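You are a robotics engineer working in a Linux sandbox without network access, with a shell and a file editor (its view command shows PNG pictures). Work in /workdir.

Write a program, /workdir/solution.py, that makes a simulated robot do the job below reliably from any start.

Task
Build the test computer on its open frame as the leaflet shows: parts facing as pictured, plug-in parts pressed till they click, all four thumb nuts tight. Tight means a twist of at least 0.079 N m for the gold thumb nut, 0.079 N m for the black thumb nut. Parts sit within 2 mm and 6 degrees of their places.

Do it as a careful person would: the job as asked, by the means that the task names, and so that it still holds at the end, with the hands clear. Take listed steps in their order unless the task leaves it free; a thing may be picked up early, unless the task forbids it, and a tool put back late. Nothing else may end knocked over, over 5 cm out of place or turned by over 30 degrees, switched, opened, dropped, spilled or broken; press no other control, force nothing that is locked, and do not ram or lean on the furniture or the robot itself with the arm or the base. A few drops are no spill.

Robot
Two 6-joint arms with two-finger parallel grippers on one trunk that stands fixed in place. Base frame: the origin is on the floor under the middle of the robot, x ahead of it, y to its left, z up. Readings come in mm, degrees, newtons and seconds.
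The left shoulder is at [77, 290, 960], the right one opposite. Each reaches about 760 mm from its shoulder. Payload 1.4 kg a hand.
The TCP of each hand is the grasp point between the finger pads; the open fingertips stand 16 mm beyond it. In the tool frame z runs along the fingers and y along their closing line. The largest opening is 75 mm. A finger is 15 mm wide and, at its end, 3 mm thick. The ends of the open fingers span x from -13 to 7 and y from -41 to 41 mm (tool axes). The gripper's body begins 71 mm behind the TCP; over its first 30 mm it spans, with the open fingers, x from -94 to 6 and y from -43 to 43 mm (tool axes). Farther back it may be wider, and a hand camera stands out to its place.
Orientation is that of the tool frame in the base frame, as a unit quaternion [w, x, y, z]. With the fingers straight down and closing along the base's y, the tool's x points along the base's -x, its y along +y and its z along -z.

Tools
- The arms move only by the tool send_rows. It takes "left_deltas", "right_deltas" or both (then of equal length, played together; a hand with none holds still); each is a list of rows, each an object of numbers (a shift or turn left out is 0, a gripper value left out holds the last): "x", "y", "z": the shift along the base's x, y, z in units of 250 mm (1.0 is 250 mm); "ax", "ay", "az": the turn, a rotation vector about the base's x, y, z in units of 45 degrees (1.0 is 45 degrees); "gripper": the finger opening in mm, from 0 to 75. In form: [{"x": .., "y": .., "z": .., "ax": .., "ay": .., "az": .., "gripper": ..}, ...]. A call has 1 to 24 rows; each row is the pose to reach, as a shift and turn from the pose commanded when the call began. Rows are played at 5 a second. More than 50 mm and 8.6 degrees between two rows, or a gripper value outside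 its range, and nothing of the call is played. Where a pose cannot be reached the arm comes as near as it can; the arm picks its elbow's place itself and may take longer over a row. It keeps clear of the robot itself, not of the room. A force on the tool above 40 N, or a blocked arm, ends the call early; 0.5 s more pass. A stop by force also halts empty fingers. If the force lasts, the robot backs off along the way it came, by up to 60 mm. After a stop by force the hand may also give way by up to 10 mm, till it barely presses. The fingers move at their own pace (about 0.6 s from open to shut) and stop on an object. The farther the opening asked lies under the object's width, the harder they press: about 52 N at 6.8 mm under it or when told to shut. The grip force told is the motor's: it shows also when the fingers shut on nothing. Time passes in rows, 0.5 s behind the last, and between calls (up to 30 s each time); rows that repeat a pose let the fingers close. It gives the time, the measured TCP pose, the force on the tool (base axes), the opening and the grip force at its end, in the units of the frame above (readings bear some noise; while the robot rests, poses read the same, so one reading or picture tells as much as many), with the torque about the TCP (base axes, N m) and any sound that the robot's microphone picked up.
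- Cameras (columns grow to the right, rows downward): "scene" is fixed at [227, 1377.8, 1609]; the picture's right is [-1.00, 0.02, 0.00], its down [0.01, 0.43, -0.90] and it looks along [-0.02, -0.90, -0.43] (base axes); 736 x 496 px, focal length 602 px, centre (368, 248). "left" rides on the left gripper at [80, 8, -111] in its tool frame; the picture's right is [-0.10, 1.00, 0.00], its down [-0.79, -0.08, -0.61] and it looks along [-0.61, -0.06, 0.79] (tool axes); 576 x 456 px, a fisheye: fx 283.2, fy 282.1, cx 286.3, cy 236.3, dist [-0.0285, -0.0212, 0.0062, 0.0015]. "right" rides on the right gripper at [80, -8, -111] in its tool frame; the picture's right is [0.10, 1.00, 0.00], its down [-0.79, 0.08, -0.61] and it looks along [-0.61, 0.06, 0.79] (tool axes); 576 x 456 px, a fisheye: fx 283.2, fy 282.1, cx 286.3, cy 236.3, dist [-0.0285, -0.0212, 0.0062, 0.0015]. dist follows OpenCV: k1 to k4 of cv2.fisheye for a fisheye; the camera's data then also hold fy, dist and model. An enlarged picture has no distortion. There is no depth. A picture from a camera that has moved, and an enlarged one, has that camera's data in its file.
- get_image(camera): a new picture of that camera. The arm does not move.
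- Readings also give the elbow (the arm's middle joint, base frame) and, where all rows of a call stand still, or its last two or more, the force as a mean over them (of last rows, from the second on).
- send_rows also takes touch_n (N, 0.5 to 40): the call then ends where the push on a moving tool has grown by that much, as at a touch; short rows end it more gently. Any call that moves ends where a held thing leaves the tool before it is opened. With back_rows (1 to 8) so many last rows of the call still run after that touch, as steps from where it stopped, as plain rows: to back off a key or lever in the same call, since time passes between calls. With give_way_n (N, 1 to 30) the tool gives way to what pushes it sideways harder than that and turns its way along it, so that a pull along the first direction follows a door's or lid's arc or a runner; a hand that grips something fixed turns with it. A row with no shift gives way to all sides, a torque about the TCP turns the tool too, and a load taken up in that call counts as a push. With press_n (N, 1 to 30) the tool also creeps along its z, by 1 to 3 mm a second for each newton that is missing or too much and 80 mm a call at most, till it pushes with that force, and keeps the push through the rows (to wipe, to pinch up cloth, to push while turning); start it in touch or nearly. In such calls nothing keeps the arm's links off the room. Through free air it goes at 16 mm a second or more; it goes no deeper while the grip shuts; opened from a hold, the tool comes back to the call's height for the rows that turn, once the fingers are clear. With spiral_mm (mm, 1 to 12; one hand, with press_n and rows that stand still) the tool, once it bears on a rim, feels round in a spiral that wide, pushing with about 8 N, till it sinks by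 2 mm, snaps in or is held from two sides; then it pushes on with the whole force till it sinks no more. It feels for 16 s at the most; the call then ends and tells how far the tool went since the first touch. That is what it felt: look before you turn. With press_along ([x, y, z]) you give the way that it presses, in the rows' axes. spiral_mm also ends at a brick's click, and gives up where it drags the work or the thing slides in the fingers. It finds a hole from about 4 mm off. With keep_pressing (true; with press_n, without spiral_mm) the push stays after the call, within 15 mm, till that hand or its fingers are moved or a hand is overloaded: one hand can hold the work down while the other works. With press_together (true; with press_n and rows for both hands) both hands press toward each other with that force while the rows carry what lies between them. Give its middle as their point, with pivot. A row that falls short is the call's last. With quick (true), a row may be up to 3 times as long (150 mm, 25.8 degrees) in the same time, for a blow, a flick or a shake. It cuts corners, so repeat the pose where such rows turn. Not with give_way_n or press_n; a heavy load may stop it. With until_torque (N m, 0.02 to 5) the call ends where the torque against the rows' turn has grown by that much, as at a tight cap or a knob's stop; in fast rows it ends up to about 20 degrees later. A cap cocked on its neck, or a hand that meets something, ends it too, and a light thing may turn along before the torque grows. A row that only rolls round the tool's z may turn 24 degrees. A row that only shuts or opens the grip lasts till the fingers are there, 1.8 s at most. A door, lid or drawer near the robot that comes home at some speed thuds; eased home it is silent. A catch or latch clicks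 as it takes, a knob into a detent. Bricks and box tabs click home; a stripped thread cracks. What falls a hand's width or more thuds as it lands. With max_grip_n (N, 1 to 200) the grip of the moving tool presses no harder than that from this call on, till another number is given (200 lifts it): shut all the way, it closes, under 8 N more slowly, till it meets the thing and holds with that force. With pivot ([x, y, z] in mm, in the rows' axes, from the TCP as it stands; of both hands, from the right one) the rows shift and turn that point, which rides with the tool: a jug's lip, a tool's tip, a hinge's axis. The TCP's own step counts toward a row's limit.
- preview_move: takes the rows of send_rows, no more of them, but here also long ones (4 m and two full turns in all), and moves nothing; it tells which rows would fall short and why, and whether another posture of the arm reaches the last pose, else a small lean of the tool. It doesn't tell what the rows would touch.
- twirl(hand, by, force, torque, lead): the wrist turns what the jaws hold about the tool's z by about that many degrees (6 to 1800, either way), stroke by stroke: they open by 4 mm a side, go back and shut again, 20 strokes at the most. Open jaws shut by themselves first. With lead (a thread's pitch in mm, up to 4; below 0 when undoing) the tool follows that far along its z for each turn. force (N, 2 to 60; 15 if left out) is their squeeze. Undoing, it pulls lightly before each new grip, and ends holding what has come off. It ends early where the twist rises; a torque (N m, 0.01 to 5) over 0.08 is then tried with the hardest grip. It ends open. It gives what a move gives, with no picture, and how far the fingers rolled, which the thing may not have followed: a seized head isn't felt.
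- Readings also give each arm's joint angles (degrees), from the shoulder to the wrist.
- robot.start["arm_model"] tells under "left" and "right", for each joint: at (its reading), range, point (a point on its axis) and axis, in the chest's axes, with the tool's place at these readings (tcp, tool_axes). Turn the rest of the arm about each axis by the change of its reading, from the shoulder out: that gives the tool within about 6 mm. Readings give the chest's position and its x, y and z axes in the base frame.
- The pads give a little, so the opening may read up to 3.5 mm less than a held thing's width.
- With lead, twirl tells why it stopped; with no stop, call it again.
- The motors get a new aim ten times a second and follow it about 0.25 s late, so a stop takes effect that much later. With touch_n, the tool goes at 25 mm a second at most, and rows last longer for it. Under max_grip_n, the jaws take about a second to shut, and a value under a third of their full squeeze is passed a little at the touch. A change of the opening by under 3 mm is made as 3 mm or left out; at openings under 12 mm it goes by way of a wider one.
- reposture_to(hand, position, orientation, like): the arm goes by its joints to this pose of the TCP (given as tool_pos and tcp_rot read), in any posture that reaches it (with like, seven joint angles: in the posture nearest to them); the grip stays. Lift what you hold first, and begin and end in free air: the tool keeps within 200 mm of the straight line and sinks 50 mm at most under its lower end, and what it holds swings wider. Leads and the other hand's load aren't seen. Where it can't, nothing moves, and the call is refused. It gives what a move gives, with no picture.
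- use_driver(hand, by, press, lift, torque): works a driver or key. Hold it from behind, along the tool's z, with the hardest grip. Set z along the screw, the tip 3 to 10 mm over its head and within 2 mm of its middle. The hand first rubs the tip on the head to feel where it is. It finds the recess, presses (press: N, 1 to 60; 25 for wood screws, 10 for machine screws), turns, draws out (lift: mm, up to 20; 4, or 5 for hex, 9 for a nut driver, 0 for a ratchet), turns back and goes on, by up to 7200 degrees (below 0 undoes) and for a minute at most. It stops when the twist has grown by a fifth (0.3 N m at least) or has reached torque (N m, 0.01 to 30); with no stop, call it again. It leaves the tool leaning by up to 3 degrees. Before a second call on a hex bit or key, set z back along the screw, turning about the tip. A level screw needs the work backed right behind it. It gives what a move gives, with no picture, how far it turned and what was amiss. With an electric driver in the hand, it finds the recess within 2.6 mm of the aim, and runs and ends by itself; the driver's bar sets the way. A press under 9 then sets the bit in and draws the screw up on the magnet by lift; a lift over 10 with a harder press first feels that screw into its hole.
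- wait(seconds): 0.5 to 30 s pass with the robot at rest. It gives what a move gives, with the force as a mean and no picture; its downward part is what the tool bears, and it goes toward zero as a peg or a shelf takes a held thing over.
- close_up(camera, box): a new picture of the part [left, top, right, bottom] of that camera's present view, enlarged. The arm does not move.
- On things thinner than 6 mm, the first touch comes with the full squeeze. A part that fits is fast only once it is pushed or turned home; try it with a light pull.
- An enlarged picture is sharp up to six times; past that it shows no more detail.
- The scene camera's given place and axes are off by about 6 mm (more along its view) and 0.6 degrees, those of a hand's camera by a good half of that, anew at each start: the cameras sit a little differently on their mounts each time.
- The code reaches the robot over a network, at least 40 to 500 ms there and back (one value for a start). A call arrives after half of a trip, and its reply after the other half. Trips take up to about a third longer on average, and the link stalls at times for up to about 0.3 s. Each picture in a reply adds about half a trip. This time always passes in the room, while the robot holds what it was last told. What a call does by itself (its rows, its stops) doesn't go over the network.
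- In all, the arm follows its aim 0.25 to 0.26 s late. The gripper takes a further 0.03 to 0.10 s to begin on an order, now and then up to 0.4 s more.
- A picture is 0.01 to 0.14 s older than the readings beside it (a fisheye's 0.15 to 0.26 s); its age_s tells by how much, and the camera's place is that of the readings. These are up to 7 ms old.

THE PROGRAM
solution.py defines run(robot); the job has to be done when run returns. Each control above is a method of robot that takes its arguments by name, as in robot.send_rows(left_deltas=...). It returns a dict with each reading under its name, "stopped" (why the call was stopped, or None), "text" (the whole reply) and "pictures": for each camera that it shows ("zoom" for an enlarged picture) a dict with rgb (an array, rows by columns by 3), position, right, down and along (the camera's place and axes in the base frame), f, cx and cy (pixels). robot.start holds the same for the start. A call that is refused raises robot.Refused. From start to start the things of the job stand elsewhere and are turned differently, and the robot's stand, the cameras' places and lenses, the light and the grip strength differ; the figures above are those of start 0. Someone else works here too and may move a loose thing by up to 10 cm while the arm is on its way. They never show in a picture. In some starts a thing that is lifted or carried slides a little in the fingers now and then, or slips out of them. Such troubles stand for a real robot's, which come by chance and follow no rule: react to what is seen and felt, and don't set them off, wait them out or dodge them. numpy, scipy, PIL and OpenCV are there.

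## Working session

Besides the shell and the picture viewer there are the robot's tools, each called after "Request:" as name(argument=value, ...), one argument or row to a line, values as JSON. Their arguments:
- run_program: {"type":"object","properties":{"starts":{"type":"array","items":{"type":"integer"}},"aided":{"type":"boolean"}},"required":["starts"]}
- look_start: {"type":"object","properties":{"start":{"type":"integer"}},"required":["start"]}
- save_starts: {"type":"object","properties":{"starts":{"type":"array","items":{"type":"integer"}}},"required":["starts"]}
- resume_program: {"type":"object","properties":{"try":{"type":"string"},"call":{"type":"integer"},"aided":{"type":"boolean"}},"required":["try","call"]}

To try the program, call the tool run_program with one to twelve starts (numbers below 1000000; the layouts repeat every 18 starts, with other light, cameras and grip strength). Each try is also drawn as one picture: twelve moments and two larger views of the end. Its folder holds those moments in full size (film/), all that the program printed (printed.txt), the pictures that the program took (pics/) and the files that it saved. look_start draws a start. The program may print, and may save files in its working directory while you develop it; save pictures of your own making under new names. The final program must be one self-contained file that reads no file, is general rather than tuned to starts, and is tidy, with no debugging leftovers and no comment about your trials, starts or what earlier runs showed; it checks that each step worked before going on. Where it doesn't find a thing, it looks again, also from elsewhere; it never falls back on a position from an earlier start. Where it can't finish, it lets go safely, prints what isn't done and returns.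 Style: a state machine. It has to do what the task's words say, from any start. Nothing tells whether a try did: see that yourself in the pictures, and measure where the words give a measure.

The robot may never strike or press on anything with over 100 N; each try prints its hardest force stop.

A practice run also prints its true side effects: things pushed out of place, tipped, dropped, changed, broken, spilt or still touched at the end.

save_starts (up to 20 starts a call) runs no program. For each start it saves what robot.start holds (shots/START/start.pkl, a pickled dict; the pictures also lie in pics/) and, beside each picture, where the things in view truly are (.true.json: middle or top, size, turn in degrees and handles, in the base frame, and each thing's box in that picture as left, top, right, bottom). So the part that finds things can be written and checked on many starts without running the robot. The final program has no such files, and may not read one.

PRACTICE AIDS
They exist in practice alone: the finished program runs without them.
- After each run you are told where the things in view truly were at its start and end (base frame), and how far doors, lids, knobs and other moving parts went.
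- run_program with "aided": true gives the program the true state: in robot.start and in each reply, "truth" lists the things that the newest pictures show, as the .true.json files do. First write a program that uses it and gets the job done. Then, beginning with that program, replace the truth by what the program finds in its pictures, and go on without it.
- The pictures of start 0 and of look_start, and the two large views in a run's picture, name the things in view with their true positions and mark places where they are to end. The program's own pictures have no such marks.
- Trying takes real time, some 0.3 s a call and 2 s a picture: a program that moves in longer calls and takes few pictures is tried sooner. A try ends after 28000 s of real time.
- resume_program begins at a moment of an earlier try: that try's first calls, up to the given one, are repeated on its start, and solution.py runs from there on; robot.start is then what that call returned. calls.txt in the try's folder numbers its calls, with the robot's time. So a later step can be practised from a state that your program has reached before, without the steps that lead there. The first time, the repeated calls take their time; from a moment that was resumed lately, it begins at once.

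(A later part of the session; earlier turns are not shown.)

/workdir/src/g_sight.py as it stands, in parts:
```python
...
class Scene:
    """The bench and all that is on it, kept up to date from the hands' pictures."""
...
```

```bash
cd /workdir && sed -n 95,470p src/h_plan.py
```

```text
    def lowered(self, kind, frames, ray):
        """Poses moved along a ray until they touch the ground."""
        frames, points = frames.copy(), placed(frames, kind.skin)
        for way in (ray / ray[2], ray / ray[2], UP):
            shifts = np.outer((self.heights(points) - points[..., 2]).max(1), way)
            frames[:, :3, 3] += shifts
            points += shifts[:, None]
        return frames

    def clear(self, points, margins):
        layers = np.minimum(margins, len(self.WIDER) - 1).astype(np.int32) * self.plain.size
        return (points[..., 2] >= self.maps.take(self.cells(points) + layers)).all(-1)

    def under(self, motors):
        """Whether it stays below the wrist's housings."""
        points = motors[..., None, :] + np.array([(16, 0, -23), (-16, 0, -23), (0, 16, -23), (0, -16, -23)])
        return (points[..., 2] >= self.maps[-1].take(self.cells(points))).all((-1, -2))

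    def room(self, tools, widths, grades=3):
        """For each hand pose, the widest of the finger gaps that is clear from above; -1 for none."""
        room, left = np.full(len(tools), -1), np.arange(len(tools))
        for grade, finger_gap in enumerate(self.GAPS[:grades]):
            for chosen in (GLOVE.few, slice(None)):
                fits = [self.clear(GLOVE.at(tools[part], np.minimum(widths[part] + 2 * finger_gap, 75), chosen),
                                   GLOVE.extras[chosen] + grade) for part in np.array_split(left, len(left) // 300 + 1)]
                left = left[np.concatenate(fits)]
            room[left] = grade
        return room


# --------------------------------------------------------------------- grasps

STAND_OFF = 55.0


def backed(distance):
    """The step of a hand back along its fingers."""
    return pose((0, 0, -distance))


class Grasps:
    """Tool poses in a thing's own frame, with the widths that the fingers meet, a cost and the widest finger gap for each."""

    def __init__(self, frames, widths, costs, rooms=None):
        self.frames, self.widths, self.costs = np.array(frames), np.array(widths, float), np.array(costs, float)
        self.rooms = np.full(len(self.costs), 2) if rooms is None else np.array(rooms)

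    def some(self, chosen):
        return Grasps(self.frames[chosen], self.widths[chosen], self.costs[chosen], self.rooms[chosen])


def grasps_at(pinch, kind):
    """Frame, width and cost of the ways to put the pads on two faces."""
    face, half = pinch.face, pinch.size / 2
    pad = np.array([(x, z) for z in np.arange(0.5, 27, 1.0) for x in np.arange(6.1, -5.9 - 0.87 * z, -1.0)])
    anchors = [np.zeros(2)] + [sign * half * axis * 0.7 for axis in np.eye(2)[half > 26] for sign in (1, -1)]
    for anchor, angle in itertools.product(anchors, np.radians(np.arange(0, 360, 15))):
        way = np.array([math.sin(angle), -math.cos(angle)])
        behind = (half + np.sign(way) * anchor) / (np.abs(way) + 1e-9)
        entry = int(behind[1] <= behind[0])
        for bite, flip in itertools.product(pinch.bites, (1, -1)):
            axes = np.c_[np.cross(flip * pinch.across, way @ face), flip * pinch.across, way @ face]
            tip = anchor + way * ((bite - 6.3 * abs(way[1 - entry])) / abs(way[entry]) - behind[entry])
            touching = tip + np.outer(pad[:, 0], face @ axes[:, 0]) - np.outer(pad[:, 1], way)
            touching = touching[(np.abs(touching) <= half).all(1)]
            if bite < pinch.size[entry] + 3 and len(touching) >= 30:
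                arm = norm(face @ (kind.centre - pinch.middle) - touching.mean(0))
                cost = (36 + 0.12 * arm * min(kind.weight, 4.0) + 0.5 * arm) / math.sqrt(min(len(touching), 300)) - 2.0
                yield pose(pinch.middle + (tip - TIP * way) @ face, axes), pinch.width, cost


def own_rooms(shape, frames, widths):
    """For each grasp, the widest of the finger gaps with which the hand slips over a shape; -1 for none."""
    rooms = np.full(len(frames), -1)
    for grade, finger_gap in enumerate(Relief.GAPS):
        good = np.flatnonzero(rooms == grade - 1)
        for back in (0, 12, 26, 45):
            points = GLOVE.at(frames[good] @ backed(back), np.minimum(widths[good] + 2 * finger_gap, 75))
            owner, spot = np.nonzero(((points > shape.low - 8) & (points < shape.high + 8)).all(-1))
            touch = [shape.distance(points[owner[part], spot[part]]) < 0.4 + 2.0 * GLOVE.extras[spot[part]]
                     for part in np.array_split(np.arange(len(owner)), len(owner) // 5000 + 1)]
            good = np.delete(good, owner[np.concatenate(touch)])
        rooms[good] = grade
    return rooms


@functools.lru_cache(maxsize=None)
def grasps_of(kind):
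    """The grasps that the hand can slip over the thing along its fingers."""
    grasps = Grasps(*zip(*(grasp for pinch in kind.pinches for grasp in grasps_at(pinch, kind))))
    grasps.rooms = own_rooms(kind.shape, grasps.frames, grasps.widths)
    return grasps.some(grasps.rooms >= 0)


def one_grasp(kind, frame, width):
    return Grasps([frame], [width], [0.0], np.maximum(own_rooms(kind.shape, frame[None], np.array([width])), 0))


def crowding(grasps):
    """For all pairs of grasps, a cost for the two hands' closeness; infinite where they would meet."""
    grid, corner, step = hand_field()
    result, extras = np.zeros((len(grasps.frames),) * 2), GLOVE.extras[::3]
    points = GLOVE.at(grasps.frames, grasps.widths + 14, slice(None, None, 3))
    for k, (frame, width) in enumerate(zip(grasps.frames, grasps.widths)):
        local = apply(inverse(frame), points)
        local[..., 1] = np.abs(local[..., 1]) - (width / 2 + 7) * (local[..., 2] > -66)
        cells = np.clip(np.rint((local - corner) / step), 0, np.array(grid.shape) - 1).astype(int)
        spare = grid[tuple(np.moveaxis(cells, -1, 0))] - 7.0 - 3.0 * extras
        result[k] = np.where(spare.min(1) > 0, np.maximum(16.0 - spare[:, extras == 3].min(1), 0) / 5, np.inf)
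    return result + result.T


@functools.lru_cache(maxsize=None)
def hand_field():
    """Distances from a shut hand on a grid."""
    corner, step = np.array([-140.0, -60.0, -240.0]), 4.0
    cells = np.stack(np.meshgrid(np.arange(72), np.arange(40), np.arange(76), indexing="ij"), -1)
    shape = hand_shape(0.0)
    return np.array([shape.distance(corner + step * layer.reshape(-1, 3)) for layer in cells]).reshape(72, 40, 76), corner, step


# ---------------------------------------------------------------------- routes

SHALLOWER = np.array([0.0, 1.5, 3.0])


class Move:
    """What to do next with a thing: the arm, its grasp, the thing's pose and the opening to come or go with."""

    def __init__(self, action, arm, grasp, width, place, opening, cost, shift=None):
        self.action, self.arm, self.grasp, self.width = action, arm, grasp, width
        self.place, self.opening, self.cost, self.shift = place, opening, cost, shift


def towed(thing, point, shift, steps=6):
    """The poses of a thing on the bench while one of its points is moved along."""
    frames, frame, gyration = [], thing.pose, 0.57 * thing.shape.radius
    for k in range(steps):
        arm = (point + k * shift / steps - apply(frame, thing.kind.centre)) * (1, 1, 0)
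        swing = math.degrees(np.cross(arm, shift / steps)[2] / (arm @ arm + gyration ** 2))
        frame = shifted(turned_about(frame, point + k * shift / steps, rz(swing)), shift / steps)
        frames.append(frame)
    return np.array(frames)


def off_trunk(tools):
    """Whether the wrist and the camera keep away from the robot's body."""
    return (placed(tools, np.array([-WRIST_TO_TCP, (95.0, 0.0, -120.0)]))[..., 0] > (170, 200)).all(-1)


class Planner:
    """Finds the cheapest way to bring a thing to a goal, regrasping it on the bench or in the air where needed."""

    REGRASP, HANDOVER = 12.0, 10.0

    def __init__(self, scene):
        self.scene, self.arms = scene, scene.arms

    def reach_costs(self, arm, tools, relief):
        """How awkward tool poses are for an arm; infinite where it can't take them."""
        q = arm.calibration.roughly(tools)
        room = leeway(q)
        good = (room > 1.0) & off_trunk(tools)
        good[good] = relief.under(arm.chain.motors(tools[good], q[good]))
        return np.where(good, 16.0 / (np.maximum(room, 0) + 2.0) + (np.maximum(60.0 - q[..., 2], 0) / 14) ** 2, np.inf)

    def standing_costs(self, grasps, places, relief, upright=1.0, care=1.0, steep=0.4):
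        """Cost and finger room for each place, arm and grasp, for a thing that is taken or left from above."""
        tools = places[:, None] @ grasps.frames
        costs = np.full((len(places), 2, len(grasps.frames)), np.inf)
        where = np.nonzero(tools[..., 2, 2] < -steep)
        tools = tools[where]
        above = tools.copy()
        above[:, 2, 3] += 25.0
        spare = np.array([arm.calibration.leeway(above) for arm in self.arms])
        reach = np.where(spare > -2, [self.reach_costs(arm, tools, relief) for arm in self.arms] + 0.4 * np.maximum(4 - spare, 0), np.inf)
        room = np.full(len(tools), -1)
        useful = np.isfinite(reach).any(0)
        room[useful] = np.minimum(relief.room(tools[useful], grasps.widths[where[1]][useful]), grasps.rooms[where[1]][useful])
        tilt = np.degrees(np.arccos(-np.maximum(tools[:, 2, 2], -1)))
        costs[where[0], :, where[1]] = (care * reach + np.array([2.5, 0.8, 0.0, np.inf])[room] + upright * (tilt / 35) ** 2
                                        + (upright - 1) * (tilt / 35) ** 4).T
        rooms = np.zeros((len(places), len(grasps.frames)), int)
        rooms[where] = room
        return costs, rooms

    def taking_costs(self, grasps, places, relief, whole):
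        """The same for a hand that comes and goes along its fingers. whole: the scene with the thing itself."""
        costs, rooms = self.standing_costs(grasps, places, relief, steep=0.12)
        place, index = np.nonzero(np.isfinite(costs).any(1))
        tools = places[place] @ grasps.frames[index] @ backed(STAND_OFF)
        free = (whole.room(tools, grasps.widths[index] + 2 * Relief.GAPS[rooms[place, index]], 1) >= 0) & off_trunk(tools)
        costs[place, :, index] += np.where([free & (arm.calibration.leeway(tools) > 0) for arm in self.arms], 0.0, np.inf).T
        return costs, rooms

    def free_spots(self, relief, radius, banned=None):
        """Bare places on the mat and the trays with room for a thing: some near each arm and some near both."""
        heights = relief.plain if banned is None else np.maximum(relief.plain, banned.plain)
        space = sum(cv2.distanceTransform((np.abs(heights - floor) < 1.0).astype(np.uint8), cv2.DIST_L2, 5)[::10, ::10]
                    for floor in (BENCH_TOP, BENCH_TOP + 4.0))
        inland = relief.spaces(-1.0, np.inf)[::10, ::10]
        cells = np.argwhere((space > radius + 10) & (inland > radius + 24))
        points = np.c_[cells * 10 + Relief.CORNER, heights[::10, ::10][tuple(cells.T)]]
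        distances = [np.linalg.norm(points[:, :2] - arm.chain.base[:2], axis=1) for arm in self.arms]
        roominess = (3.0 * np.minimum(space - radius, 35) + 1.5 * np.minimum(inland - radius, 130))[tuple(cells.T)]
        chosen = [spaced(points, np.argsort(1.5 * np.abs(distance - 380) - roominess + 0.25 * np.abs(points[:, 1])), 60.0, count)
                  for distance, count in zip([*distances, np.maximum(*distances)], (4, 4, 3))]
        return points[np.unique(np.concatenate(chosen)).astype(int)]

    def bench_places(self, kind, relief, rests, banned=None):
        spots = self.free_spots(relief, 0.8 * kind.shape.radius, banned)
        return np.array([pose(spot, rz(yaw)) @ rest for spot in spots for rest in rests for yaw in range(0, 360, 45)]).reshape(-1, 4, 4)

    def air_places(self, kind):
        count = 400
        random = np.random.default_rng(1)
        places = np.tile(np.eye(4), (count, 1, 1))
        places[:, :3, :3] = Rotation.random(count, random_state=1).as_matrix()
        middles = random.uniform((370, -50, 935), (470, 50, 965), (count, 3))
        places[:, :3, 3] = middles - places[:, :3, :3] @ kind.shape.middle
        return places

    def air_costs(self, grasps, places, relief):
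        """Cost for each place, arm and grasp of holding a thing in the air with the hand on its own side."""
        tools = places[:, None] @ grasps.frames
        costs = np.full((len(places), 2, len(grasps.frames)), np.inf)
        for k, arm in enumerate(self.arms):
            where = np.nonzero((tools[..., 2, 2] < -0.15) & (arm.chain.mirror * tools[..., 1, 2] < -0.1))
            back = tools[where] @ backed(STAND_OFF)
            costs[where[0], k, where[1]] = np.where((arm.calibration.leeway(back) > 3) & off_trunk(back),
                                                    self.reach_costs(arm, tools[where], relief) + 1.0 + back[:, 2, 2], np.inf)
        return costs

    def jostling(self, side, own, others):
        """For all pairs of poses of one hand and of the other, a cost for the closeness of their cameras and wrist motors."""
        bulges = [np.concatenate([placed(tools, arm.calibration.mount[None, :3, 3]),
                                  arm.chain.motors(tools, arm.calibration.roughly(tools))[:, :2]], axis=1).reshape(-1, 3)
                  for arm, tools in ((self.arms[side], own), (self.arms[1 - side], others))]
        apart = cdist(*bulges).reshape(len(own), 3, len(others), 3).min((1, 3))
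        return np.where(apart > 60.0, np.maximum(80.0 - apart, 0.0) / 5, np.inf)

    def plan(self, thing, goal, shunned=()):
        """The next move for a thing on the bench or in a hand, or None."""
        grasps = grasps_of(thing.kind)
        if thing.hand is None:
            thing.square_up()
            start, rooms = self.taking_costs(grasps, self.scene.grounded(thing)[None], self.scene.relief(thing), self.scene.relief())
            start = start[0] + grasps.costs + self.penalties(grasps, shunned)
        else:
            held = [one_grasp(thing.kind, inverse(thing.local) @ backed(back), thing.width) for back in SHALLOWER]
            grasps = Grasps(*(np.concatenate([getattr(each, field) for each in (*held, grasps)]) for field in vars(grasps)))
            grasps.costs[:len(held)] = np.inf
            start = np.full((2, len(grasps.frames)), np.inf)
            start[self.arms.index(thing.hand), :len(held)] = SHALLOWER ** 2
        if not np.isfinite(start).any():
            return None
        stations = [("deliver", *goal.options(self, thing, grasps))]
        ahead = {"deliver": stations[0][2]}
        if (start + ahead["deliver"].min(0, initial=np.inf)).min() > start.min() + goal.good_enough:
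            stations += self.detours(thing, grasps, start, ahead, shunned)
        totals = [ahead[action] + start for action, *_ in stations]
        choice = int(np.argmin([total.min(initial=np.inf) for total in totals]))
        if not np.isfinite(totals[choice]).any():
            return None
        action, places, _, leaving = stations[choice]
        place, side, index = np.unravel_index(totals[choice].argmin(), totals[choice].shape)
        cost, width = totals[choice].min(), grasps.widths[index]
        if thing.hand is None:
            return Move("pick", self.arms[side], grasps.frames[index], width, thing.pose, width + 2 * Relief.GAPS[rooms[0, index]], cost)
        if action == "hand_over":
            index = leaving[place, side, index]
            width = grasps.widths[index]
            return Move(action, self.arms[1 - side], grasps.frames[index], width, places[place], width + 16, cost)
        return Move(action, self.arms[side], grasps.frames[index], width, places[place], width + 2 * Relief.GAPS[leaving[place, index]], cost)

    def penalties(self, grasps, shunned):
        """Makes grasps dearer that are like ones that have failed."""
        result = np.zeros((2, len(grasps.frames)))
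        for arm, frame in shunned:
            near = np.linalg.norm(grasps.frames[:, :3, 3] - frame[:3, 3], axis=1) < 12
            result[self.arms.index(arm)] += 3.0 * (near & (np.einsum("kij,ij->k", grasps.frames[:, :3, :3], frame[:3, :3]) > 2.9))
        return result

    def detours(self, thing, grasps, start, ahead, shunned):
        """Adds the costs to the goal by way of the bench and of the other hand."""
        kind, relief = thing.kind, self.scene.relief(thing)
        taking = grasps.costs + self.penalties(grasps, shunned)
        firm, leaning = kind.stands
        spots = self.bench_places(kind, relief, firm + leaning)
        standing, rooms = self.taking_costs(grasps, spots, relief, relief)
        after = np.arange(len(spots)).reshape(-1, len(firm + leaning), 8)
        after[:, len(firm):] = after[:, :1]
        meetings = self.air_places(kind)
        holding = self.air_costs(grasps, meetings, relief) if kind.shape.radius > 25 else np.zeros((0, 2, len(grasps.frames)))
        partners = np.zeros(holding.shape, int)
        crowded = crowding(grasps) if len(holding) else None
        value = ahead["deliver"].min(0, initial=np.inf)
        for _ in range(4):
            ahead["put_down"] = standing + (standing + taking + value).min((1, 2), keepdims=True)[after.ravel()] + self.REGRASP
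            ahead["hand_over"] = np.full(holding.shape, np.inf)
            for place, side in itertools.product(range(len(holding)), (0, 1)):
                onward = holding[place, 1 - side] + taking[1 - side] + value[1 - side]
                givers, takers = np.flatnonzero(np.isfinite(holding[place, side])), np.flatnonzero(np.isfinite(onward))
                if len(givers) and len(takers):
                    pairs = crowded[np.ix_(givers, takers)] + onward[takers]
                    pairs += self.jostling(side, meetings[place] @ grasps.frames[givers], meetings[place] @ grasps.frames[takers])
                    ahead["hand_over"][place, side, givers] = holding[place, side, givers] + pairs.min(1) + self.HANDOVER
                    partners[place, side, givers] = takers[pairs.argmin(1)]
            value = np.min([costs.min(0, initial=np.inf) for costs in ahead.values()], axis=0)
            if np.isfinite(start + value).any():
                break
        return [("put_down", spots, standing, rooms), ("hand_over", meetings, holding, partners)]

    def prod(self, thing, attempt):
        """The arm, the tool's pose on a standing part and the opening for pressing on its top."""
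        size, crown = np.ptp(thing.shape.corners, axis=0)[:2], thing.kind.crown
        along, across = np.eye(3)[np.argsort(-size)]
        tips, touches = SHUT_TIPS, []
        tilts = [np.eye(3), *(turn(axis * angle) for axis in (along, across) for angle in range(-40, 41, 10) if angle)]
        for tilt, closing in itertools.product(tilts, (along, -along, across, -across)):
            axes = tilt @ np.c_[np.cross(closing, -UP), closing, -UP]
            touching = tips[tips @ axes[2] < (tips @ axes[2]).min() + 0.1]
            spread = size.max() > 40 and abs(axes[:, 1] @ along) > 0.999
            wobble = (size.min() < 20 < size.max() / 2) * (12.5 - np.ptp(touching @ axes.T @ across)) * (0.2 + 0.1 * norm(crown[:2]))
            touches.append((pose(crown - axes @ touching.mean(0), axes), 0.35 * size.max() * spread, wobble))
        touches = Grasps(*zip(*touches))
        costs = self.standing_costs(touches, raised(thing.pose, 5.0)[None], self.scene.relief(), 3.0)[0][0] + touches.costs
        if not np.isfinite(costs).any():
            raise Trouble(f"the top of the {thing.name} is out of reach")
        for side, index in np.argwhere(np.isfinite(costs)):
            arm, frame = self.arms[side], touches.frames[index]
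            strength = arm.strength(arm.calibration.exact(thing.pose @ frame), apply(inverse(frame), crown))
            costs[side, index] += max(36.0 + 4 * attempt - strength, 0.0) * (0.3 + 0.3 * attempt)
        side, index = np.unravel_index(costs.argmin(), costs.shape)
        return self.arms[side], touches.frames[index], touches.widths[index]

    def vantage(self, arm, thing):
        """The way to a pose from which an idle hand's camera sees a held part from the side, or None."""
        holder, mount, lens, relief = thing.hand, arm.calibration.mount, arm.lens, self.scene.relief()
        foot = apply(thing.pose, (*thing.shape.middle[:2], thing.shape.low[2] + 10.0))
        hands = [hand_axes(yaw, pitch) for yaw in range(-150, 151, 15) for pitch in (-5, 10, 25)]
        tools = np.array([pose(foot - axes @ apply(mount, (0, 0, far)), axes) for axes in hands for far in (240, 290, 340)])
        eyes, points = tools @ mount, GLOVE.at(tools, np.full(len(tools), 75.0))
        costs = self.reach_costs(arm, tools, relief) + np.linalg.norm(eyes[:, :3, 3] - foot, axis=1) / 100
        costs -= 8 * np.abs(eyes[:, :3, 2] @ holder.tool[:3, 1])
        apart = (placed(tools, -WRIST_TO_TCP[None])[:, 0, 1] - apply(holder.tool, -WRIST_TO_TCP)[1]) * arm.chain.mirror
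        costs[(apart < 115) | (eyes[:, 0, 3] < 230) | ~relief.clear(points, np.full(points.shape[1], 5))] = np.inf
        postures = (holder.goal + holder.yielding(holder.goal, -25.0 * UP, np.zeros(3)), holder.goal,
                    within_range(holder.calibration.exact(raised(holder.tool, 80.0))))
        busy = np.vstack([holder.chain.bones(q) for q in postures])
        for k in np.flatnonzero(np.isfinite(costs)):
            costs[k] += np.inf if cdist(busy, arm.chain.bones(arm.calibration.roughly(tools[k]))).min() < 122.0 else 0.0
        rated = []
        for k in np.argsort(costs)[:min(np.isfinite(costs).sum(), 30)]:
            if min(hand_shape(75.0).distance(apply(inverse(raised(holder.tool, up)), points[k, ::2])).min() for up in (-25, 25, 75)) > 20:
                lens.eye = eyes[k]
                rated.append((costs[k] - 8 * self.scene.exposure(lens, thing), k))
        for _, k in sorted(rated)[:3]:
            with contextlib.suppress(Trouble):
                return self.way(arm, arm.calibration.exact(tools[k]))

    # ---- drawing the frame nearer

    def berth(self):
        """Where the frame is handiest: between the trays, near the bench's edge, toward the left arm."""
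        bench, frame = self.scene.bench.pose, self.scene.computer.pose
        square = rz(wrap(heading(bench) - heading(frame), 90)) @ frame[:3, :3]
        reach = np.abs(self.scene.computer.kind.shape.corners @ (bench[:3, :3].T @ square).T).max(0)
        x = max(BENCH_X[0] + reach[0] + 6.0, apply(inverse(bench), (430, 0, 0))[0])
        right, left = RACK_AT[1] + 120 + reach[1], -104 - reach[1]
        return pose(apply(bench, (x, max(left - 18.0, (left + right) / 2), 0)), square)

    @staticmethod
    def remoteness(frame, berth):
        away = (frame - berth)[:2, 3]
```

```bash
cd /workdir && sed -n 136,400p src/i_skills.py
```

```text
    def look_over(self, thing, swing):
        """Scans the surroundings of a thing, or of the place where it was lost, with the nearer hand."""
        point = thing.last[:3, 3] if thing.local is None else thing.middle
        arm = min(self.arms, key=lambda arm: norm((point - arm.chain.base)[:2]))
        way = (point - arm.chain.base) * (1, 1, 0)
        x, y, _ = arm.chain.base + unit(way) * np.clip(norm(way), 330, 500)
        yaw, pitch = math.degrees(math.atan2(way[1], way[0])) + swing, np.interp(norm(way), (420, 600), (5, 22))
        self.look_from(arm, ((max(x, 330), y * arm.chain.mirror, BENCH_TOP + 195), yaw * arm.chain.mirror, pitch))
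        if thing.local is None:
            self.scene.look_back(arm, thing)

    def get_clear(self, arm):
        """Brings a hand up out of whatever it was at, and finds out whether it still holds its load."""
        if arm.load is not None:
            arm.grip(0)
            if not arm.holds(arm.load.width):
                self.lose(arm)
        if arm.load is None and 3 < arm.opening < 70:
            arm.grip(arm.opening + 5)
        inward = unit((arm.chain.base - arm.tool[:3, 3]) * (1, 1, 0))
        for way in (UP, -arm.tool[:3, 2], unit(UP + inward)) if arm.tool[2, 3] < BENCH_TOP + 185 else ():
            with contextlib.suppress(Trouble):
                return arm.slide(shifted(arm.tool, 45.0 * way), 8.0)

    def lay_down(self, arm):
        """Leaves a held thing on a free place, if it can be, as it lies best."""
        move = self.planner.plan(arm.load, Aside(None))
        if move is None or move.action == "hand_over":
            self.shed(arm)
        else:
            self.put_down(move)

    def shed(self, arm):
        """Lays down a load that may hang any way from the fingers, along an arc that folds it back."""
        radius, base, relief = arm.load.shape.radius, arm.chain.base, self.scene.relief()
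        spots = [spot for share in (1.3, 0.8, 0.3) for spot in self.planner.free_spots(relief, share * radius)
                 if 300 < norm((spot - base)[:2]) < 460]
        if not spots:
            raise Trouble(f"there is no room to lay the {arm.load.name} down")
        way, length = unit((spots[0] - base) * (1, 1, 0)), min(2.0 * radius - 10.0, 120.0)
        start = pose(spots[0] + (TIP + 3.0) * UP - 0.5 * length * way, hand_axes(math.degrees(math.atan2(way[1], way[0])), 0))
        self.make_way(arm)
        self.withdraw(arm, max(BENCH_TOP + 150.0 + length - arm.tool[2, 3], 0.0))
        self.go(arm, raised(start, 140.0 + length))
        for height in np.linspace(length, 0, math.ceil(length / 10) + 1):
            aim = shifted(start, height * UP + math.sqrt(length ** 2 - height ** 2) * way)
            arm.slide(aim)
            if arm.tool[2, 3] > aim[2, 3] + 16.0:
                break
        self.ease(arm)
        arm.grip(arm.load.width + 25.0)
        self.lose(arm)
        self.withdraw(arm, 60.0)

    # ---- taking and leaving

    def pick(self, move, thing):
        if self.take(move, thing):
            move.arm.slide(raised(move.arm.tool, 35.0), 8.0)
            self.check_hold(move.arm)

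    def take(self, move, thing):
        """Takes hold of a thing, unless it turns out to lie otherwise than planned. Gives whether it did."""
        arm, scene = move.arm, self.scene
        self.make_way(arm)
        arm.grip(move.opening)
        self.go(arm, thing.pose @ move.grasp @ backed(STAND_OFF))
        if not self.find_again(arm, thing):
            return False
        grasp = one_grasp(thing.kind, move.grasp, move.width)
        costs, rooms = self.planner.standing_costs(grasp, scene.grounded(thing)[None], scene.relief(thing), steep=0.0)
        if not np.isfinite(costs[0, self.arms.index(arm), 0]):
            return False
        if abs(move.width + 2 * Relief.GAPS[rooms[0, 0]] - move.opening) > 1:
            arm.grip(move.width + 2 * Relief.GAPS[rooms[0, 0]])
        self.close_on(arm, thing, move.grasp, move.width)
        return True

    def headroom(self, thing, grasp):
        """How far to raise a grasp so that the fingers are over the thing."""
        tips = apply(thing.pose @ grasp, (0, 0, TIP))
        return max(apply(thing.pose, thing.shape.corners)[:, 2].max() - tips[2] + 18.0, 35.0)

    def close_on(self, arm, thing, grasp, width):
        """Brings the open fingers round a thing and takes it."""
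        before, near = (thing.pose @ grasp @ backed(distance) for distance in (32.0, 12.0))
        arm.follow(arm.line(arm.tool, before) + arm.line(before, near), 12.0)
        self.pinch(arm, thing, grasp, width, -10.0 * near[:3, 2])
        held = inverse(thing.pose) @ arm.tool
        square = turn(np.degrees(np.cross(held[:3, 1], grasp[:3, 1]))) if thing.kind.repeats <= 4 else np.eye(3)
        held = pose(held[:3, 3] + grasp[:3, 1] * ((grasp[:3, 3] - held[:3, 3]) @ grasp[:3, 1]), square @ held[:3, :3])
        thing.put(inverse(held), variances((1.1, 0.4, 1.0, 1.0, 1.5, 1.0)), arm)
        arm.load, thing.width = thing, width

    def pinch(self, arm, thing, grasp, width, back):
        depth, blocked = min(1.0, 0.06 * np.ptp(thing.shape.corners, axis=0).min() + 0.3), 0
        for attempt in range(7):
            arm.approach(thing.pose @ grasp, back)
            if attempt == 0 and not (self.scene.look_at(arm, thing, STILL, SLIPPED if thing.hand else NUDGED) or self.hidden(arm, thing)):
                raise Trouble(f"the {thing.name} is not between the fingers")
            miss = (inverse(thing.pose @ grasp) @ arm.tool)[:3, 3]
            trace("close_on miss", miss)
            if np.all(np.abs(miss) < np.array([1.5, 1.5, depth]) * (1 + 0.15 * attempt)):
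                break
            if miss[2] < -4.5:
                blocked += 1
                if blocked == 3:
                    raise Trouble(f"the fingers do not get round the {thing.name}")
                above = grasp @ backed(4.0 - miss[2])
                self.settle(arm, lambda: thing.pose @ above, back)
                self.scene.look_at(arm, thing, UNSURE if thing.hand else SETTLED)
        arm.grip(0)
        trace("gripped", arm.opening, width)
        if not arm.holds(width) or arm.opening > width + 2.5:
            arm.grip(width + 12)
            raise Trouble(f"the fingers shut to {arm.opening:.0f} mm on the {thing.name}")

    def check_hold(self, arm):
        thing = arm.load
        if not arm.holds(thing.width):
            raise Trouble(f"the {thing.name} slipped out of the fingers")

    def lose(self, arm):
        self.scene.distrust(arm.load.middle)
        arm.load.forget()
        arm.load = None

    def let_go(self, arm, opening, spread=(1.0, 1.0, 1.0, 1.5, 1.5, 2.0)):
        thing, place = arm.load, arm.load.pose
        arm.grip(opening)
        thing.put(place, variances(spread))
        arm.load = None

    def put_down(self, move):
        arm, thing = move.arm, move.arm.load
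        self.make_way(arm)
        self.go(arm, raised(move.place, 22.0) @ inverse(thing.local))
        self.check_hold(arm)
        self.scene.look_at(arm, thing, SLIDING, SLIPPED)
        arm.approach(raised(move.place, 4.0) @ inverse(thing.local), 10.0 * UP)
        arm.slide(raised(move.place, -2.5) @ inverse(thing.local), 2.5)
        self.ease(arm)
        self.let_go(arm, move.opening)
        thing.local = settled(thing.kind, thing.local, apply(move.place, thing.shape.corners)[:, 2].min())
        arm.slide(raised(arm.tool @ backed(STAND_OFF), 3.0), 8.0)

    def hand_over(self, move, thing):
        giver, taker, scene = thing.hand, move.arm, self.scene
        self.make_way(giver)
        self.go(giver, move.place @ inverse(thing.local))
        self.check_hold(giver)
        scene.look_at(giver, thing, SLIDING, SLIPPED)
        taker.grip(move.opening)
        self.go(taker, thing.pose @ move.grasp @ backed(STAND_OFF))
        if not scene.look_at(taker, thing, UNSURE, SLIPPED):
            raise Trouble(f"the {taker.side} hand does not see the {thing.name} in the other one")
        width = thing.width
        self.close_on(taker, thing, move.grasp, move.width)
        giver.load = None
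        taker.slide(taker.tool)
        giver.grip(width + 14)
        giver.slide(giver.tool @ backed(STAND_OFF), 10.0)
        self.park(giver)
        self.check_hold(taker)

    def draw(self, move):
        """Draws the frame along by one of its studs, taking some of its weight."""
        arm, scene, frame = move.arm, self.scene, self.scene.computer
        self.make_way(arm)
        self.go(arm, raised(frame.pose @ move.grasp, 35.0))
        if not scene.look_at(arm, frame, STANDING, NUDGED):
            frame.forget()
            raise Trouble("the frame is not where it was")
        arm.grip(move.opening)
        arm.slide(raised(frame.pose @ move.grasp, 12.0))
        self.pinch(arm, frame, move.grasp, move.width, 10.0 * UP)
        start, tips = arm.tool, (0, 0, TIP - 4)
        with contextlib.suppress(Trouble):
            arm.haul(arm.line(start, shifted(start, move.shift)), 10.0 * unit(move.shift) + 8.0 * UP, tips)
        trace("drawn", move.shift, apply(arm.tool, tips) - apply(start, tips), gap(start, arm.tool), arm.force, arm.opening)
        arm.push(arm.tool, np.zeros(3), tips)
        shift = (apply(arm.tool, tips) - apply(start, tips)) * (1, 1, 0)
        stud = min(STUDS, key=lambda stud: norm(move.grasp[:2, 3] - stud))
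        frame.put(towed(frame, apply(frame.pose, (*stud, 0)), shift)[-1], variances((6, 6, 0.2, 0.1, 0.1, 5)))
        arm.grip(move.opening)
        self.withdraw(arm, 60.0)
        arm.grip(75)
        if not scene.measure(arm, scene.picture(arm), frame):
            frame.forget()

    def drag(self, move, thing):
        """Slides a thing along under the fingertips."""
        arm, tips = move.arm, np.array([0.0, 0.0, TIP])
        self.make_way(arm)
        arm.grip(move.opening)
        self.go(arm, raised(thing.pose @ move.grasp, 30.0))
        if not self.find_again(arm, thing):
            return
        self.settle(arm, lambda: raised(thing.pose @ move.grasp, 4.0), 10.0 * UP)
        arm.slide(raised(thing.pose @ move.grasp, -1.0), 2.5)
        force = min(4.0 if thing.shape.radius < 20 else 6.0, 0.47 * arm.strength(arm.posture.q, tips))
        arm.push(arm.tool, -force * UP, tips)
        start, end = arm.tool, move.place @ move.grasp
        end[2, 3] = start[2, 3]
        arm.haul(arm.line(start, end), force * (0.45 * unit(move.shift) - UP), tips)
        trace("dragged", move.shift, apply(arm.tool, tips) - apply(start, tips), arm.force)
        arm.push(arm.tool, np.zeros(3), tips)
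        self.withdraw(arm, 45.0)
        thing.put(move.place, variances((8, 8, 1.0, 1.5, 1.5, 10)))
        if not self.scene.look_at(arm, thing, least=0.47):
            thing.forget()

    def shove(self, move, thing):
        """Pushes a thing along from the side with the shut fingertips."""
        arm, tips = move.arm, np.array([0.0, 0.0, TIP])
        self.make_way(arm)
        arm.grip(0)
        self.go(arm, raised(thing.pose @ move.grasp, self.headroom(thing, move.grasp)))
        if not self.find_again(arm, thing):
            return
        start = thing.pose @ move.grasp
        self.settle(arm, lambda: raised(start, 12.0), 10.0 * UP)
        arm.slide(start, 4.0)
        arm.haul(arm.line(start, shifted(start, move.shift)), 1.2 * unit(move.shift), tips)
        trace("shoved", move.shift, apply(arm.tool, tips) - apply(start, tips), arm.force)
        arm.slide(shifted(arm.tool, -3.0 * unit(move.shift)), 3.0)
        self.withdraw(arm, self.headroom(thing, move.grasp) + 10.0)
        arm.grip(75)
        thing.put(move.place, variances((8, 8, 2.0, 3.0, 3.0, 10)))
        if not self.scene.look_at(arm, thing, least=0.5):
            thing.forget()

    def tip_up(self, move, thing):
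        """Pushes the flat fan against a tray's edge and rolls it up on end over that edge."""
        arm, wall, tips = move.arm, move.place, np.array([0.0, 0.0, TIP])
        tools, forces = tipping_path(move.grasp)
        self.make_way(arm)
        arm.grip(move.opening)
        self.go(arm, raised(wall @ shifted(tools[0], (-22, 0, 0)), 40.0))
        if not self.find_again(arm, thing):
            return
        outermost = apply(inverse(wall) @ thing.pose, thing.shape.corners)[:, 0].min()
        arm.approach(wall @ shifted(tools[0], (outermost + 76.0, 0, 0)), 25.0 * UP)
        tools, forces = wall @ tools, forces @ wall[:3, :3].T
        arm.haul(arm.line(arm.tool, tools[0]), 0.5 * forces[0], tips)
        arm.push(tools[0], forces[0], tips)
        trace("against", (inverse(tools[0]) @ arm.tool)[:3, 3], arm.force)
        arm.haul([arm.calibration.exact(tool) for tool in tools], forces, tips)
        trace("tipped", (inverse(tools[-1]) @ arm.tool)[:3, 3], arm.force)
        arm.push(arm.tool, np.zeros(3), tips)
        self.withdraw(arm, 45.0)
        arm.grip(75)
        thing.put(wall @ pose((8.5, 0, 40), rz(0 if thing.pose[2, 0] > 0 else 180)), variances((3, 5, 2, 3, 5, 4), wall[:3, :3]))
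        if not self.scene.look_at(arm, thing, least=0.47):
            thing.forget()

    def find_again(self, arm, thing):
        """Whether a thing on the bench still lies much as it did, as far as the camera can tell."""
        before, wobbly = thing.pose, self.scene.is_loose(thing) and (thing.shape.radius > 25 or thing.last is not None)
        if not (self.scene.look_at(arm, thing, SETTLED, NUDGED + TOPPLED * wobbly, 0.38) or self.hidden(arm, thing)):
            thing.forget()
            return False
        return gap(before, thing.pose)[0] < 15 and not (thing.shape.radius < 20 and self.scene.reconsider(arm, thing))
```

```bash
cd /workdir
grep -n "vantage\|turn_about\|reconsider" src/*.py; sed -n 476,484p src/h_plan.py; sed -n 108,184p src/e_world.py; sed -n 1,75p src/f_arm.py | grep -n "def picture" -A22
```

```text
src/g_sight.py:371:            self.turn_about(view, thing)
src/g_sight.py:374:    def turn_about(self, view, thing):
src/g_sight.py:391:    def reconsider(self, arm, thing):
src/g_sight.py:395:        if quality > 0.45 and self.turn_about(view, thing):
src/h_plan.py:432:    def vantage(self, arm, thing):
src/i_skills.py:399:        return gap(before, thing.pose)[0] < 15 and not (thing.shape.radius < 20 and self.scene.reconsider(arm, thing))
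src/i_skills.py:443:        path = None if arm.watching else self.planner.vantage(arm, thing)
        corners = np.vstack([corners[:, :2] + margin * rz(angle)[:2, 0] for angle in range(0, 360, 45)])
        return Shape([prism(corners[ConvexHull(corners).vertices], (BENCH_TOP - 10, BENCH_TOP + 200), None, sharp=False)])

    def reserved(self):
        """The strip beside the rack, if a flat fan is yet to be tipped up there."""
        strip = Shape([box((-130, 130), (-250, -100), (0, 100), None, pose(RACK_AT), sharp=False)])
        return [(strip, self.scene.bench.pose) for fan in self.scene.named("fan") if fan.local is not None and lean(fan.pose) > 60]

    def pull(self, berth):
    def eye_rows(self, posture, point):
        rows = self.tool_rows(posture, point)
        rows[:, self.slot][:, self.MOUNT] = lever(pose(self.eye(posture)[:3, 3], self.tool(posture)[:3, :3]), point)
        return rows

    def wander(self, distance):
        """Lets the drift forget itself over a distance (degrees) that the joints have moved."""
        keep = math.exp(-distance / 60.0)
        index = np.arange(self.slot.start, self.slot.stop)[self.DRIFT]
        covariance = self.belief.covariance
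        covariance[index] *= keep
        covariance[:, index] *= keep
        covariance[index, index] += (1 - keep ** 2) * self.WANDER ** 2
        self.values[self.DRIFT] *= keep

    def exact(self, tool, trend=np.zeros(6)):
        """Joint readings at which the hand truly has a pose."""
        true = q = self.chain.joints(inverse(self.stand()) @ tool)
        for _ in range(3):
            q = true - self.errors(Posture(q, trend))
        return q

    def roughly(self, tools):
        """Joint readings, to about a degree, for many true poses."""
        true = self.chain.joints(inverse(self.stand()) @ tools)
        offsets, scales = self.values[self.JOINTS].reshape(5, 6)[:2]
        q = true - offsets - scales * (true - self.USUAL) / 50
        q[..., 2] = np.minimum(q[..., 2], 19.0 + 4.0 * (true[..., 2] - 14.5))
        return q

    def leeway(self, tools):
        return leeway(self.roughly(tools))


class Thing:
    """A thing on the bench or in a hand. Its pose is kept in the world, or in the tool frame while it is held."""

    def __init__(self, name, kind, belief):
        self.name, self.kind, self.shape, self.belief = name, kind, kind.shape, belief
        self.local, self.hand, self.width, self.seen, self.last = None, None, 0.0, False, None
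        belief.enrol(self, np.zeros((6, 6)))

    @property
    def pose(self):
        return self.local if self.hand is None else self.hand.tool @ self.local

    @property
    def middle(self):
        return apply(self.pose, self.shape.middle)

    def put(self, local, covariance, hand=None):
        self.local, self.hand, self.seen = local, hand, self.seen and hand is None
        self.belief.reset(self, covariance)

    def put_on(self, carrier, local, covariance):
        self.local, self.hand = carrier.pose @ local, None
        self.belief.derive(self, carrier.rows(self.middle), covariance)

    def square_up(self):
        """Of the poses that look the same, takes the one that is most like a listed way of resting."""
        poses = [self.local @ pose(axes=rz(360 * k / self.kind.repeats)) for k in range(self.kind.repeats)]
        if self.kind.repeats > 4 and 45 < lean(self.local) < 135:
            self.local = max(poses, key=lambda frame: max(frame[2, :3] @ rest[2, :3] for rest in self.kind.rests))

    def forget(self):
        self.last, self.local, self.hand, self.seen = self.pose, None, None, False

    def correct(self, change):
        if self.local is not None:
            self.local = twisted(self.local, apply(self.local, self.shape.middle), change)

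    def rows(self, point):
        """How the thing's twist about a point depends on the filter's state."""
        if self.hand is None:
            return self.belief.rows(self, lever(pose(self.middle), point))
        own = self.belief.rows(self, lever(pose(self.middle, self.hand.tool[:3, :3]), point))
        return own + self.hand.calibration.tool_rows(self.hand.posture, point)
48:    def picture(self, box=None):
49-        """A picture, or an enlarged part of one, taken while the arm is at rest."""
50-        for _ in range(4):
51-            if box is None:
52-                picture = self.robot.get_image(camera=self.side)["pictures"][self.side]
53-            else:
54-                picture = self.robot.close_up(camera=self.side, box=[float(edge) for edge in box])["pictures"]["zoom"]
55-            view, before = View(picture, gain=self.gain), self.posture.q
56-            self.posture.q = self.chain.joints(view.read @ inverse(self.calibration.mount))
57-            if np.abs(self.posture.q - before).max() < 0.4:
58-                break
59-            trace("swinging", self.posture.q - before)
60-        self.calibration.wander(1.0)
61-        view.eye = self.eye
62-        return view
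63-
64-    def yielding(self, q, force, point):
65-        """Degrees that the joints give way to a force at a point in the tool frame."""
66-        points, hinges, tool = self.chain.links(q)
67-        return (np.cross(apply(tool, point) - points, force) * hinges).sum(1) / self.STIFFNESS
68-
69-    def command(self, q, way):
70-        """The joint command under which the arm stops at q when it comes from a given side."""
```

```bash
cd /workdir && sed -n 400,640p src/i_skills.py
```

```text
    def hidden(self, arm, thing):
        arm.lens.eye = arm.eye
        return self.scene.exposure(arm.lens, thing) < 0.35

    def ease(self, arm):
        arm.push(arm.tool, -2.0 * UP, apply(arm.load.local, arm.load.shape.middle), 3)

    def withdraw(self, arm, height=40.0):
        arm.slide(raised(arm.tool, height), 8.0)

    # ---- fitting

    def place(self, seat):
        return self.scene.computer.pose @ seat.local

    def miss(self, thing, seat):
        """The largest sideways error at the lower corners of a part, and their least and greatest height."""
        feet = thing.shape.feet.mean(0, keepdims=True) if thing.kind.repeats > 4 else thing.shape.feet
        errors = apply(inverse(self.place(seat)) @ thing.pose, feet) - feet
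        return errors[np.hypot(errors[:, 0], errors[:, 1]).argmax(), :2], np.array([errors[:, 2].min(), errors[:, 2].max()])

    def sight_in(self, arm, thing, seat):
        """Measures a part and the computer in one picture, and again from the side if the other hand is watching."""
        scene, found, seen = self.scene, False, False
        for k, eye in enumerate([arm, self.other(arm)][:1 + self.other(arm).watching] + [arm]):
            if eye is arm and k and found and seen:
                break
            points = apply(thing.pose, thing.shape.corners)
            points = np.vstack([points[points[:, 2] < points[:, 2].min() + 70], self.place(seat)[:3, 3]])
            wide = eye is arm and (thing.shape.radius > 100 or k and not found)
            view = scene.picture(eye) if wide else scene.zoom(eye, points, 22.0 + 12.0 * (eye is arm and k > 0))
            found |= scene.measure(eye, view, scene.computer, STANDING, NUDGED)
            changes = (STANDING, TOPPLED) if thing.hand is None else (SLIDING if eye is arm else UNSURE, SLIPPED)
            seen |= scene.measure(eye, view, thing, *changes)
        if not found:
            scene.computer.forget()
            raise Trouble("the computer is not where it was")
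        return seen

    def call_witness(self, thing):
        """Has the idle hand come and watch a held part from the side."""
        arm = self.other(thing.hand)
        path = None if arm.watching else self.planner.vantage(arm, thing)
        trace("witness", path and path[-1])
        if path is not None:
            if arm.opening < 70:
                arm.grip(75)
            arm.follow(path)
            arm.watching = True

    def watch(self, arm, thing, seat):
        self.check_hold(arm)
        if not self.sight_in(arm, thing, seat):
            raise Trouble(f"the {thing.name} is not seen in the fingers")

    def hover(self, arm, thing, seat):
        """Brings a held part just over its socket."""
        for attempt in range(4):
            arm.approach(raised(self.place(seat), seat.rim + 2.8) @ inverse(thing.local), 10.0 * UP)
            if attempt == 0:
                self.watch(arm, thing, seat)
            across, heights = self.miss(thing, seat)
            trace("hover", across, heights.min(), heights.max(), arm.goal - arm.posture.q)
            if heights.min() > seat.rim + 14.0:
                raise Trouble(f"the {thing.name} is caught on its way down")
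            if norm(across) < 1.0 + 0.2 * attempt:
                return

    def lower(self, arm, thing, seat, height):
        """Aims a held part at a height over its place."""
        arm.slide(raised(self.place(seat), height) @ inverse(thing.local), 2.5)
        trace("lower", *self.miss(thing, seat), arm.force, arm.heard)

    def bear_down(self, arm, thing, seat, force):
        """Presses a held part straight down where it stands."""
        arm.push(arm.tool, -force * UP, apply(thing.local, (0, 0, thing.shape.low[2])))
        trace("bear", force, *self.miss(thing, seat), arm.force, arm.heard)

    def inside(self, thing, seat):
        across, heights = self.miss(thing, seat)
        if seat.rim < 3.0:
            return norm(across) < 1.2 and heights.max() < seat.rim + 0.3
        return norm(across) < 2.2 and heights.max() < seat.rim - min(2.0, 0.35 * seat.rim)

    def carry_to(self, arm, thing, seat):
        """Brings a held part over its socket and looks at both. One that has landed on a neighbour is moved off it."""
        def over():
            return self.place(seat) @ pose((-seat.lee, 0, seat.rim + 16.0)) @ inverse(thing.local)

        self.make_way(arm)
        self.go(arm, over())
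        self.check_hold(arm)
        if thing.width < 18 and thing.shape.radius > 25:
            self.call_witness(thing)
        self.watch(arm, thing, seat)
        if self.miss(thing, seat)[1].min() > seat.rim + 32.0:
            self.withdraw(arm, 10.0)
            arm.slide(raised(over(), (arm.tool - over())[2, 3]), 4.0)
            arm.slide(over(), 6.0)
            self.watch(arm, thing, seat)

    def feel_in(self, arm, thing, seat, radius):
        """Lowers a held part into its socket, feeling round for it if it lands on the rim."""
        self.hover(arm, thing, seat)
        self.lower(arm, thing, seat, seat.rim - 3.0)
        if not self.inside(thing, seat):
            self.bear_down(arm, thing, seat, 4.0)
        if not self.inside(thing, seat):
            foot = apply(thing.local, (0, 0, thing.shape.low[2]))
            arm.stir(raised(self.place(seat), seat.rim - 1.0) @ inverse(thing.local), radius, 4.0, foot)
            trace("stir", *self.miss(thing, seat), arm.force, arm.heard)

    def look_in_touch(self, arm, thing, seat):
        self.call_witness(thing)
        arm.calibration.wander(20.0)
        self.watch(arm, thing, seat)
        arm.calibration.wander(20.0)
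        trace("in touch", *self.miss(thing, seat))

    def insert(self, arm, thing, seat, radius):
        """One try at setting a held part into its socket and pressing it home. Gives whether it is in."""
        self.feel_in(arm, thing, seat, radius)
        if not self.inside(thing, seat) and not arm.clicked:
            self.look_in_touch(arm, thing, seat)
        across, heights = self.miss(thing, seat)
        if self.inside(thing, seat):
            self.lower(arm, thing, seat, seat.early - 1.5)
        elif not (seat.plugged and norm(across) < 1.3 and heights.max() < seat.rim - 0.5):
            return arm.clicked
        self.press_home(arm, thing, seat)
        if heights.max() > seat.rim - 2.5 and seat.plugged and not (arm.clicked or seat.early):
            self.look_in_touch(arm, thing, seat)
            return self.inside(thing, seat)
        return True

    def press_home(self, arm, thing, seat):
        """Presses a held part ever harder, until it clicks or the arm has no more to give."""
        seat.hardest = arm.strength(arm.posture.q, thing.local[:3, 3])
        with contextlib.suppress(Trouble):
            for force in np.unique(np.minimum(seat.forces, seat.hardest)):
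                if not arm.clicked:
                    self.bear_down(arm, thing, seat, force)
            self.ease(arm)

    def fit(self, move, seat):
        """Sets a held part into its place, presses it till it clicks if it is to, and lets go of it."""
        arm, thing = move.arm, move.arm.load
        self.carry_to(arm, thing, seat)
        arm.clicked = False
        if not any(self.insert(arm, thing, seat, radius) for radius in (1.5, 2.0, 2.0, 2.5, 3.0)):
            raise Trouble(f"the {thing.name} does not go into its place")
        self.leave(move, seat)

    def refit(self, move, thing, seat):
        """Takes a new hold of a part that stands high in its socket, and presses it again."""
        if self.take(move, thing):
            move.arm.clicked = False
            self.lower(move.arm, thing, seat, -1.5)
            self.press_home(move.arm, thing, seat)
            self.leave(move, seat)

    def leave(self, move, seat):
        arm, thing = move.arm, move.arm.load
        self.let_go(arm, move.opening)
        self.retire(arm, thing, seat, self.headroom(thing, inverse(thing.pose) @ arm.tool))

    def retire(self, arm, thing, seat, height):
        """Draws a hand back from a part, which is fast if it has clicked and not popped out again."""
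        seat.fast = seat.plugged and arm.clicked
        self.expect(thing, seat)
        self.withdraw(arm, height)
        seat.fast &= arm.clicked

    def expect(self, thing, seat):
        """Takes a part that has been let go of to stand in its socket, where one with a narrow foot may lean."""
        height, feet = 0.3 * seat.rim * (seat.plugged and not seat.fast), thing.shape.feet
        leaning = np.clip(140.0 / np.ptp(feet, axis=0)[1::-1], 1.0, 1.0 if seat.fast else 4.0)
        about_foot = lever(shifted(self.place(seat), self.place(seat)[:3, :3] @ feet.mean(0)), apply(self.place(seat), thing.shape.middle))
        doubt = about_foot @ variances((0.4, 0.4, 1.0 + 0.5 * height, *leaning, 0.7)) @ about_foot.T
        thing.put_on(self.scene.computer, raised(seat.local, height), doubt)

    def press(self, thing, seat):
        """Sets a part that stands in its socket upright under the fingertips, and presses it until it clicks."""
        arm, touch, opening = self.planner.prod(thing, seat.presses)
        self.make_way(arm)
        self.go(arm, raised(thing.pose @ touch, 25.0))
        self.sight_in(arm, thing, seat)
        arm.grip(opening)
        upright, tips = self.place(seat) @ touch, apply(inverse(touch), thing.kind.crown)
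        leaning = shifted(upright, apply(thing.pose - self.place(seat), thing.kind.crown))
        way = -unit(self.place(seat)[:3, :3] @ thing.kind.crown)
        self.settle(arm, lambda: raised(leaning, 3.0), 8.0 * UP)
        arm.clicked = False
        arm.slide(raised(leaning, -1.0), 2.5)
        with contextlib.suppress(Trouble):
            arm.push(arm.tool, -5.0 * UP, tips)
            arm.haul(arm.line(arm.tool, raised(upright, (arm.tool - upright)[2, 3])), 5.0 * way, tips)
        with contextlib.suppress(Trouble):
            self.force_home(arm, thing, seat, upright, tips)
        arm.push(arm.tool, np.zeros(3), tips, 3)
        self.retire(arm, thing, seat, 25.0)
        return arm

    def force_home(self, arm, thing, seat, upright, tips):
        """Pushes ever harder with the fingertips until there is a click. If the part leans away, the next try allows for that."""
        axes, narrow = self.place(seat)[:3, :3], np.ptp(thing.shape.feet, axis=0)[:2].argmin()
        across, along = axes[:, narrow], axes[:, 1 - narrow]
        way = seat.slant * across - unit(axes @ thing.kind.crown)

        def drift():
            return (arm.tool - upright)[:3, 3] @ across

        def righted():
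            roll = turn_of(arm.tool[:3, :3] @ upright[:3, :3].T) @ along
            return shifted(turned_about(arm.tool, arm.tool[:3, 3], turn(-roll * along)), -drift() * across)

        for force in np.unique(np.minimum((14, 21, 27, 31, 35), arm.strength(arm.posture.q, tips))):
            arm.push(righted(), force * way, tips)
            trace("press", force, drift(), (arm.tool - upright)[:3, 3], turn_of(arm.tool @ inverse(upright)), arm.force, arm.heard)
            if arm.clicked or abs(drift()) > 5.0 + 0.12 * force + seat.presses:
                seat.slant -= 0.05 * np.sign(drift())
                return
        arm.thrust(righted(), min(39.0 + 3.0 * seat.presses, 48.0) * (way + (0, 0, 0.06, -0.06)[seat.presses % 4] * along), tips)

    def settle(self, arm, target, back):
        """Comes to a pose again and again until the hand is close to it."""
        for attempt in range(4):
            arm.approach(target(), back)
            if norm((arm.tool - target())[:2, 3]) < 1.2 + 0.3 * attempt:
                return

    # ---- thumb nuts

    def orbit(self, arm, tool, middle, relief, elbow):
        """How far a hand can go round a vertical axis from a pose: clockwise (below zero) and the other way."""
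        angles = np.arange(-240, 241, 10)
        tools = np.array([turned_about(tool, middle, rz(angle)) for angle in angles])
        q = arm.calibration.roughly(tools)
        free = (leeway(q) > 3) & np.isfinite(self.planner.reach_costs(arm, tools, relief)) & (q[:, 2] > elbow)
        free &= (relief.room(tools, np.full(len(tools), 15.0)) >= 0) & (np.abs(q[:, 5] - q[24, 5]) < np.abs(angles) + 60)
```

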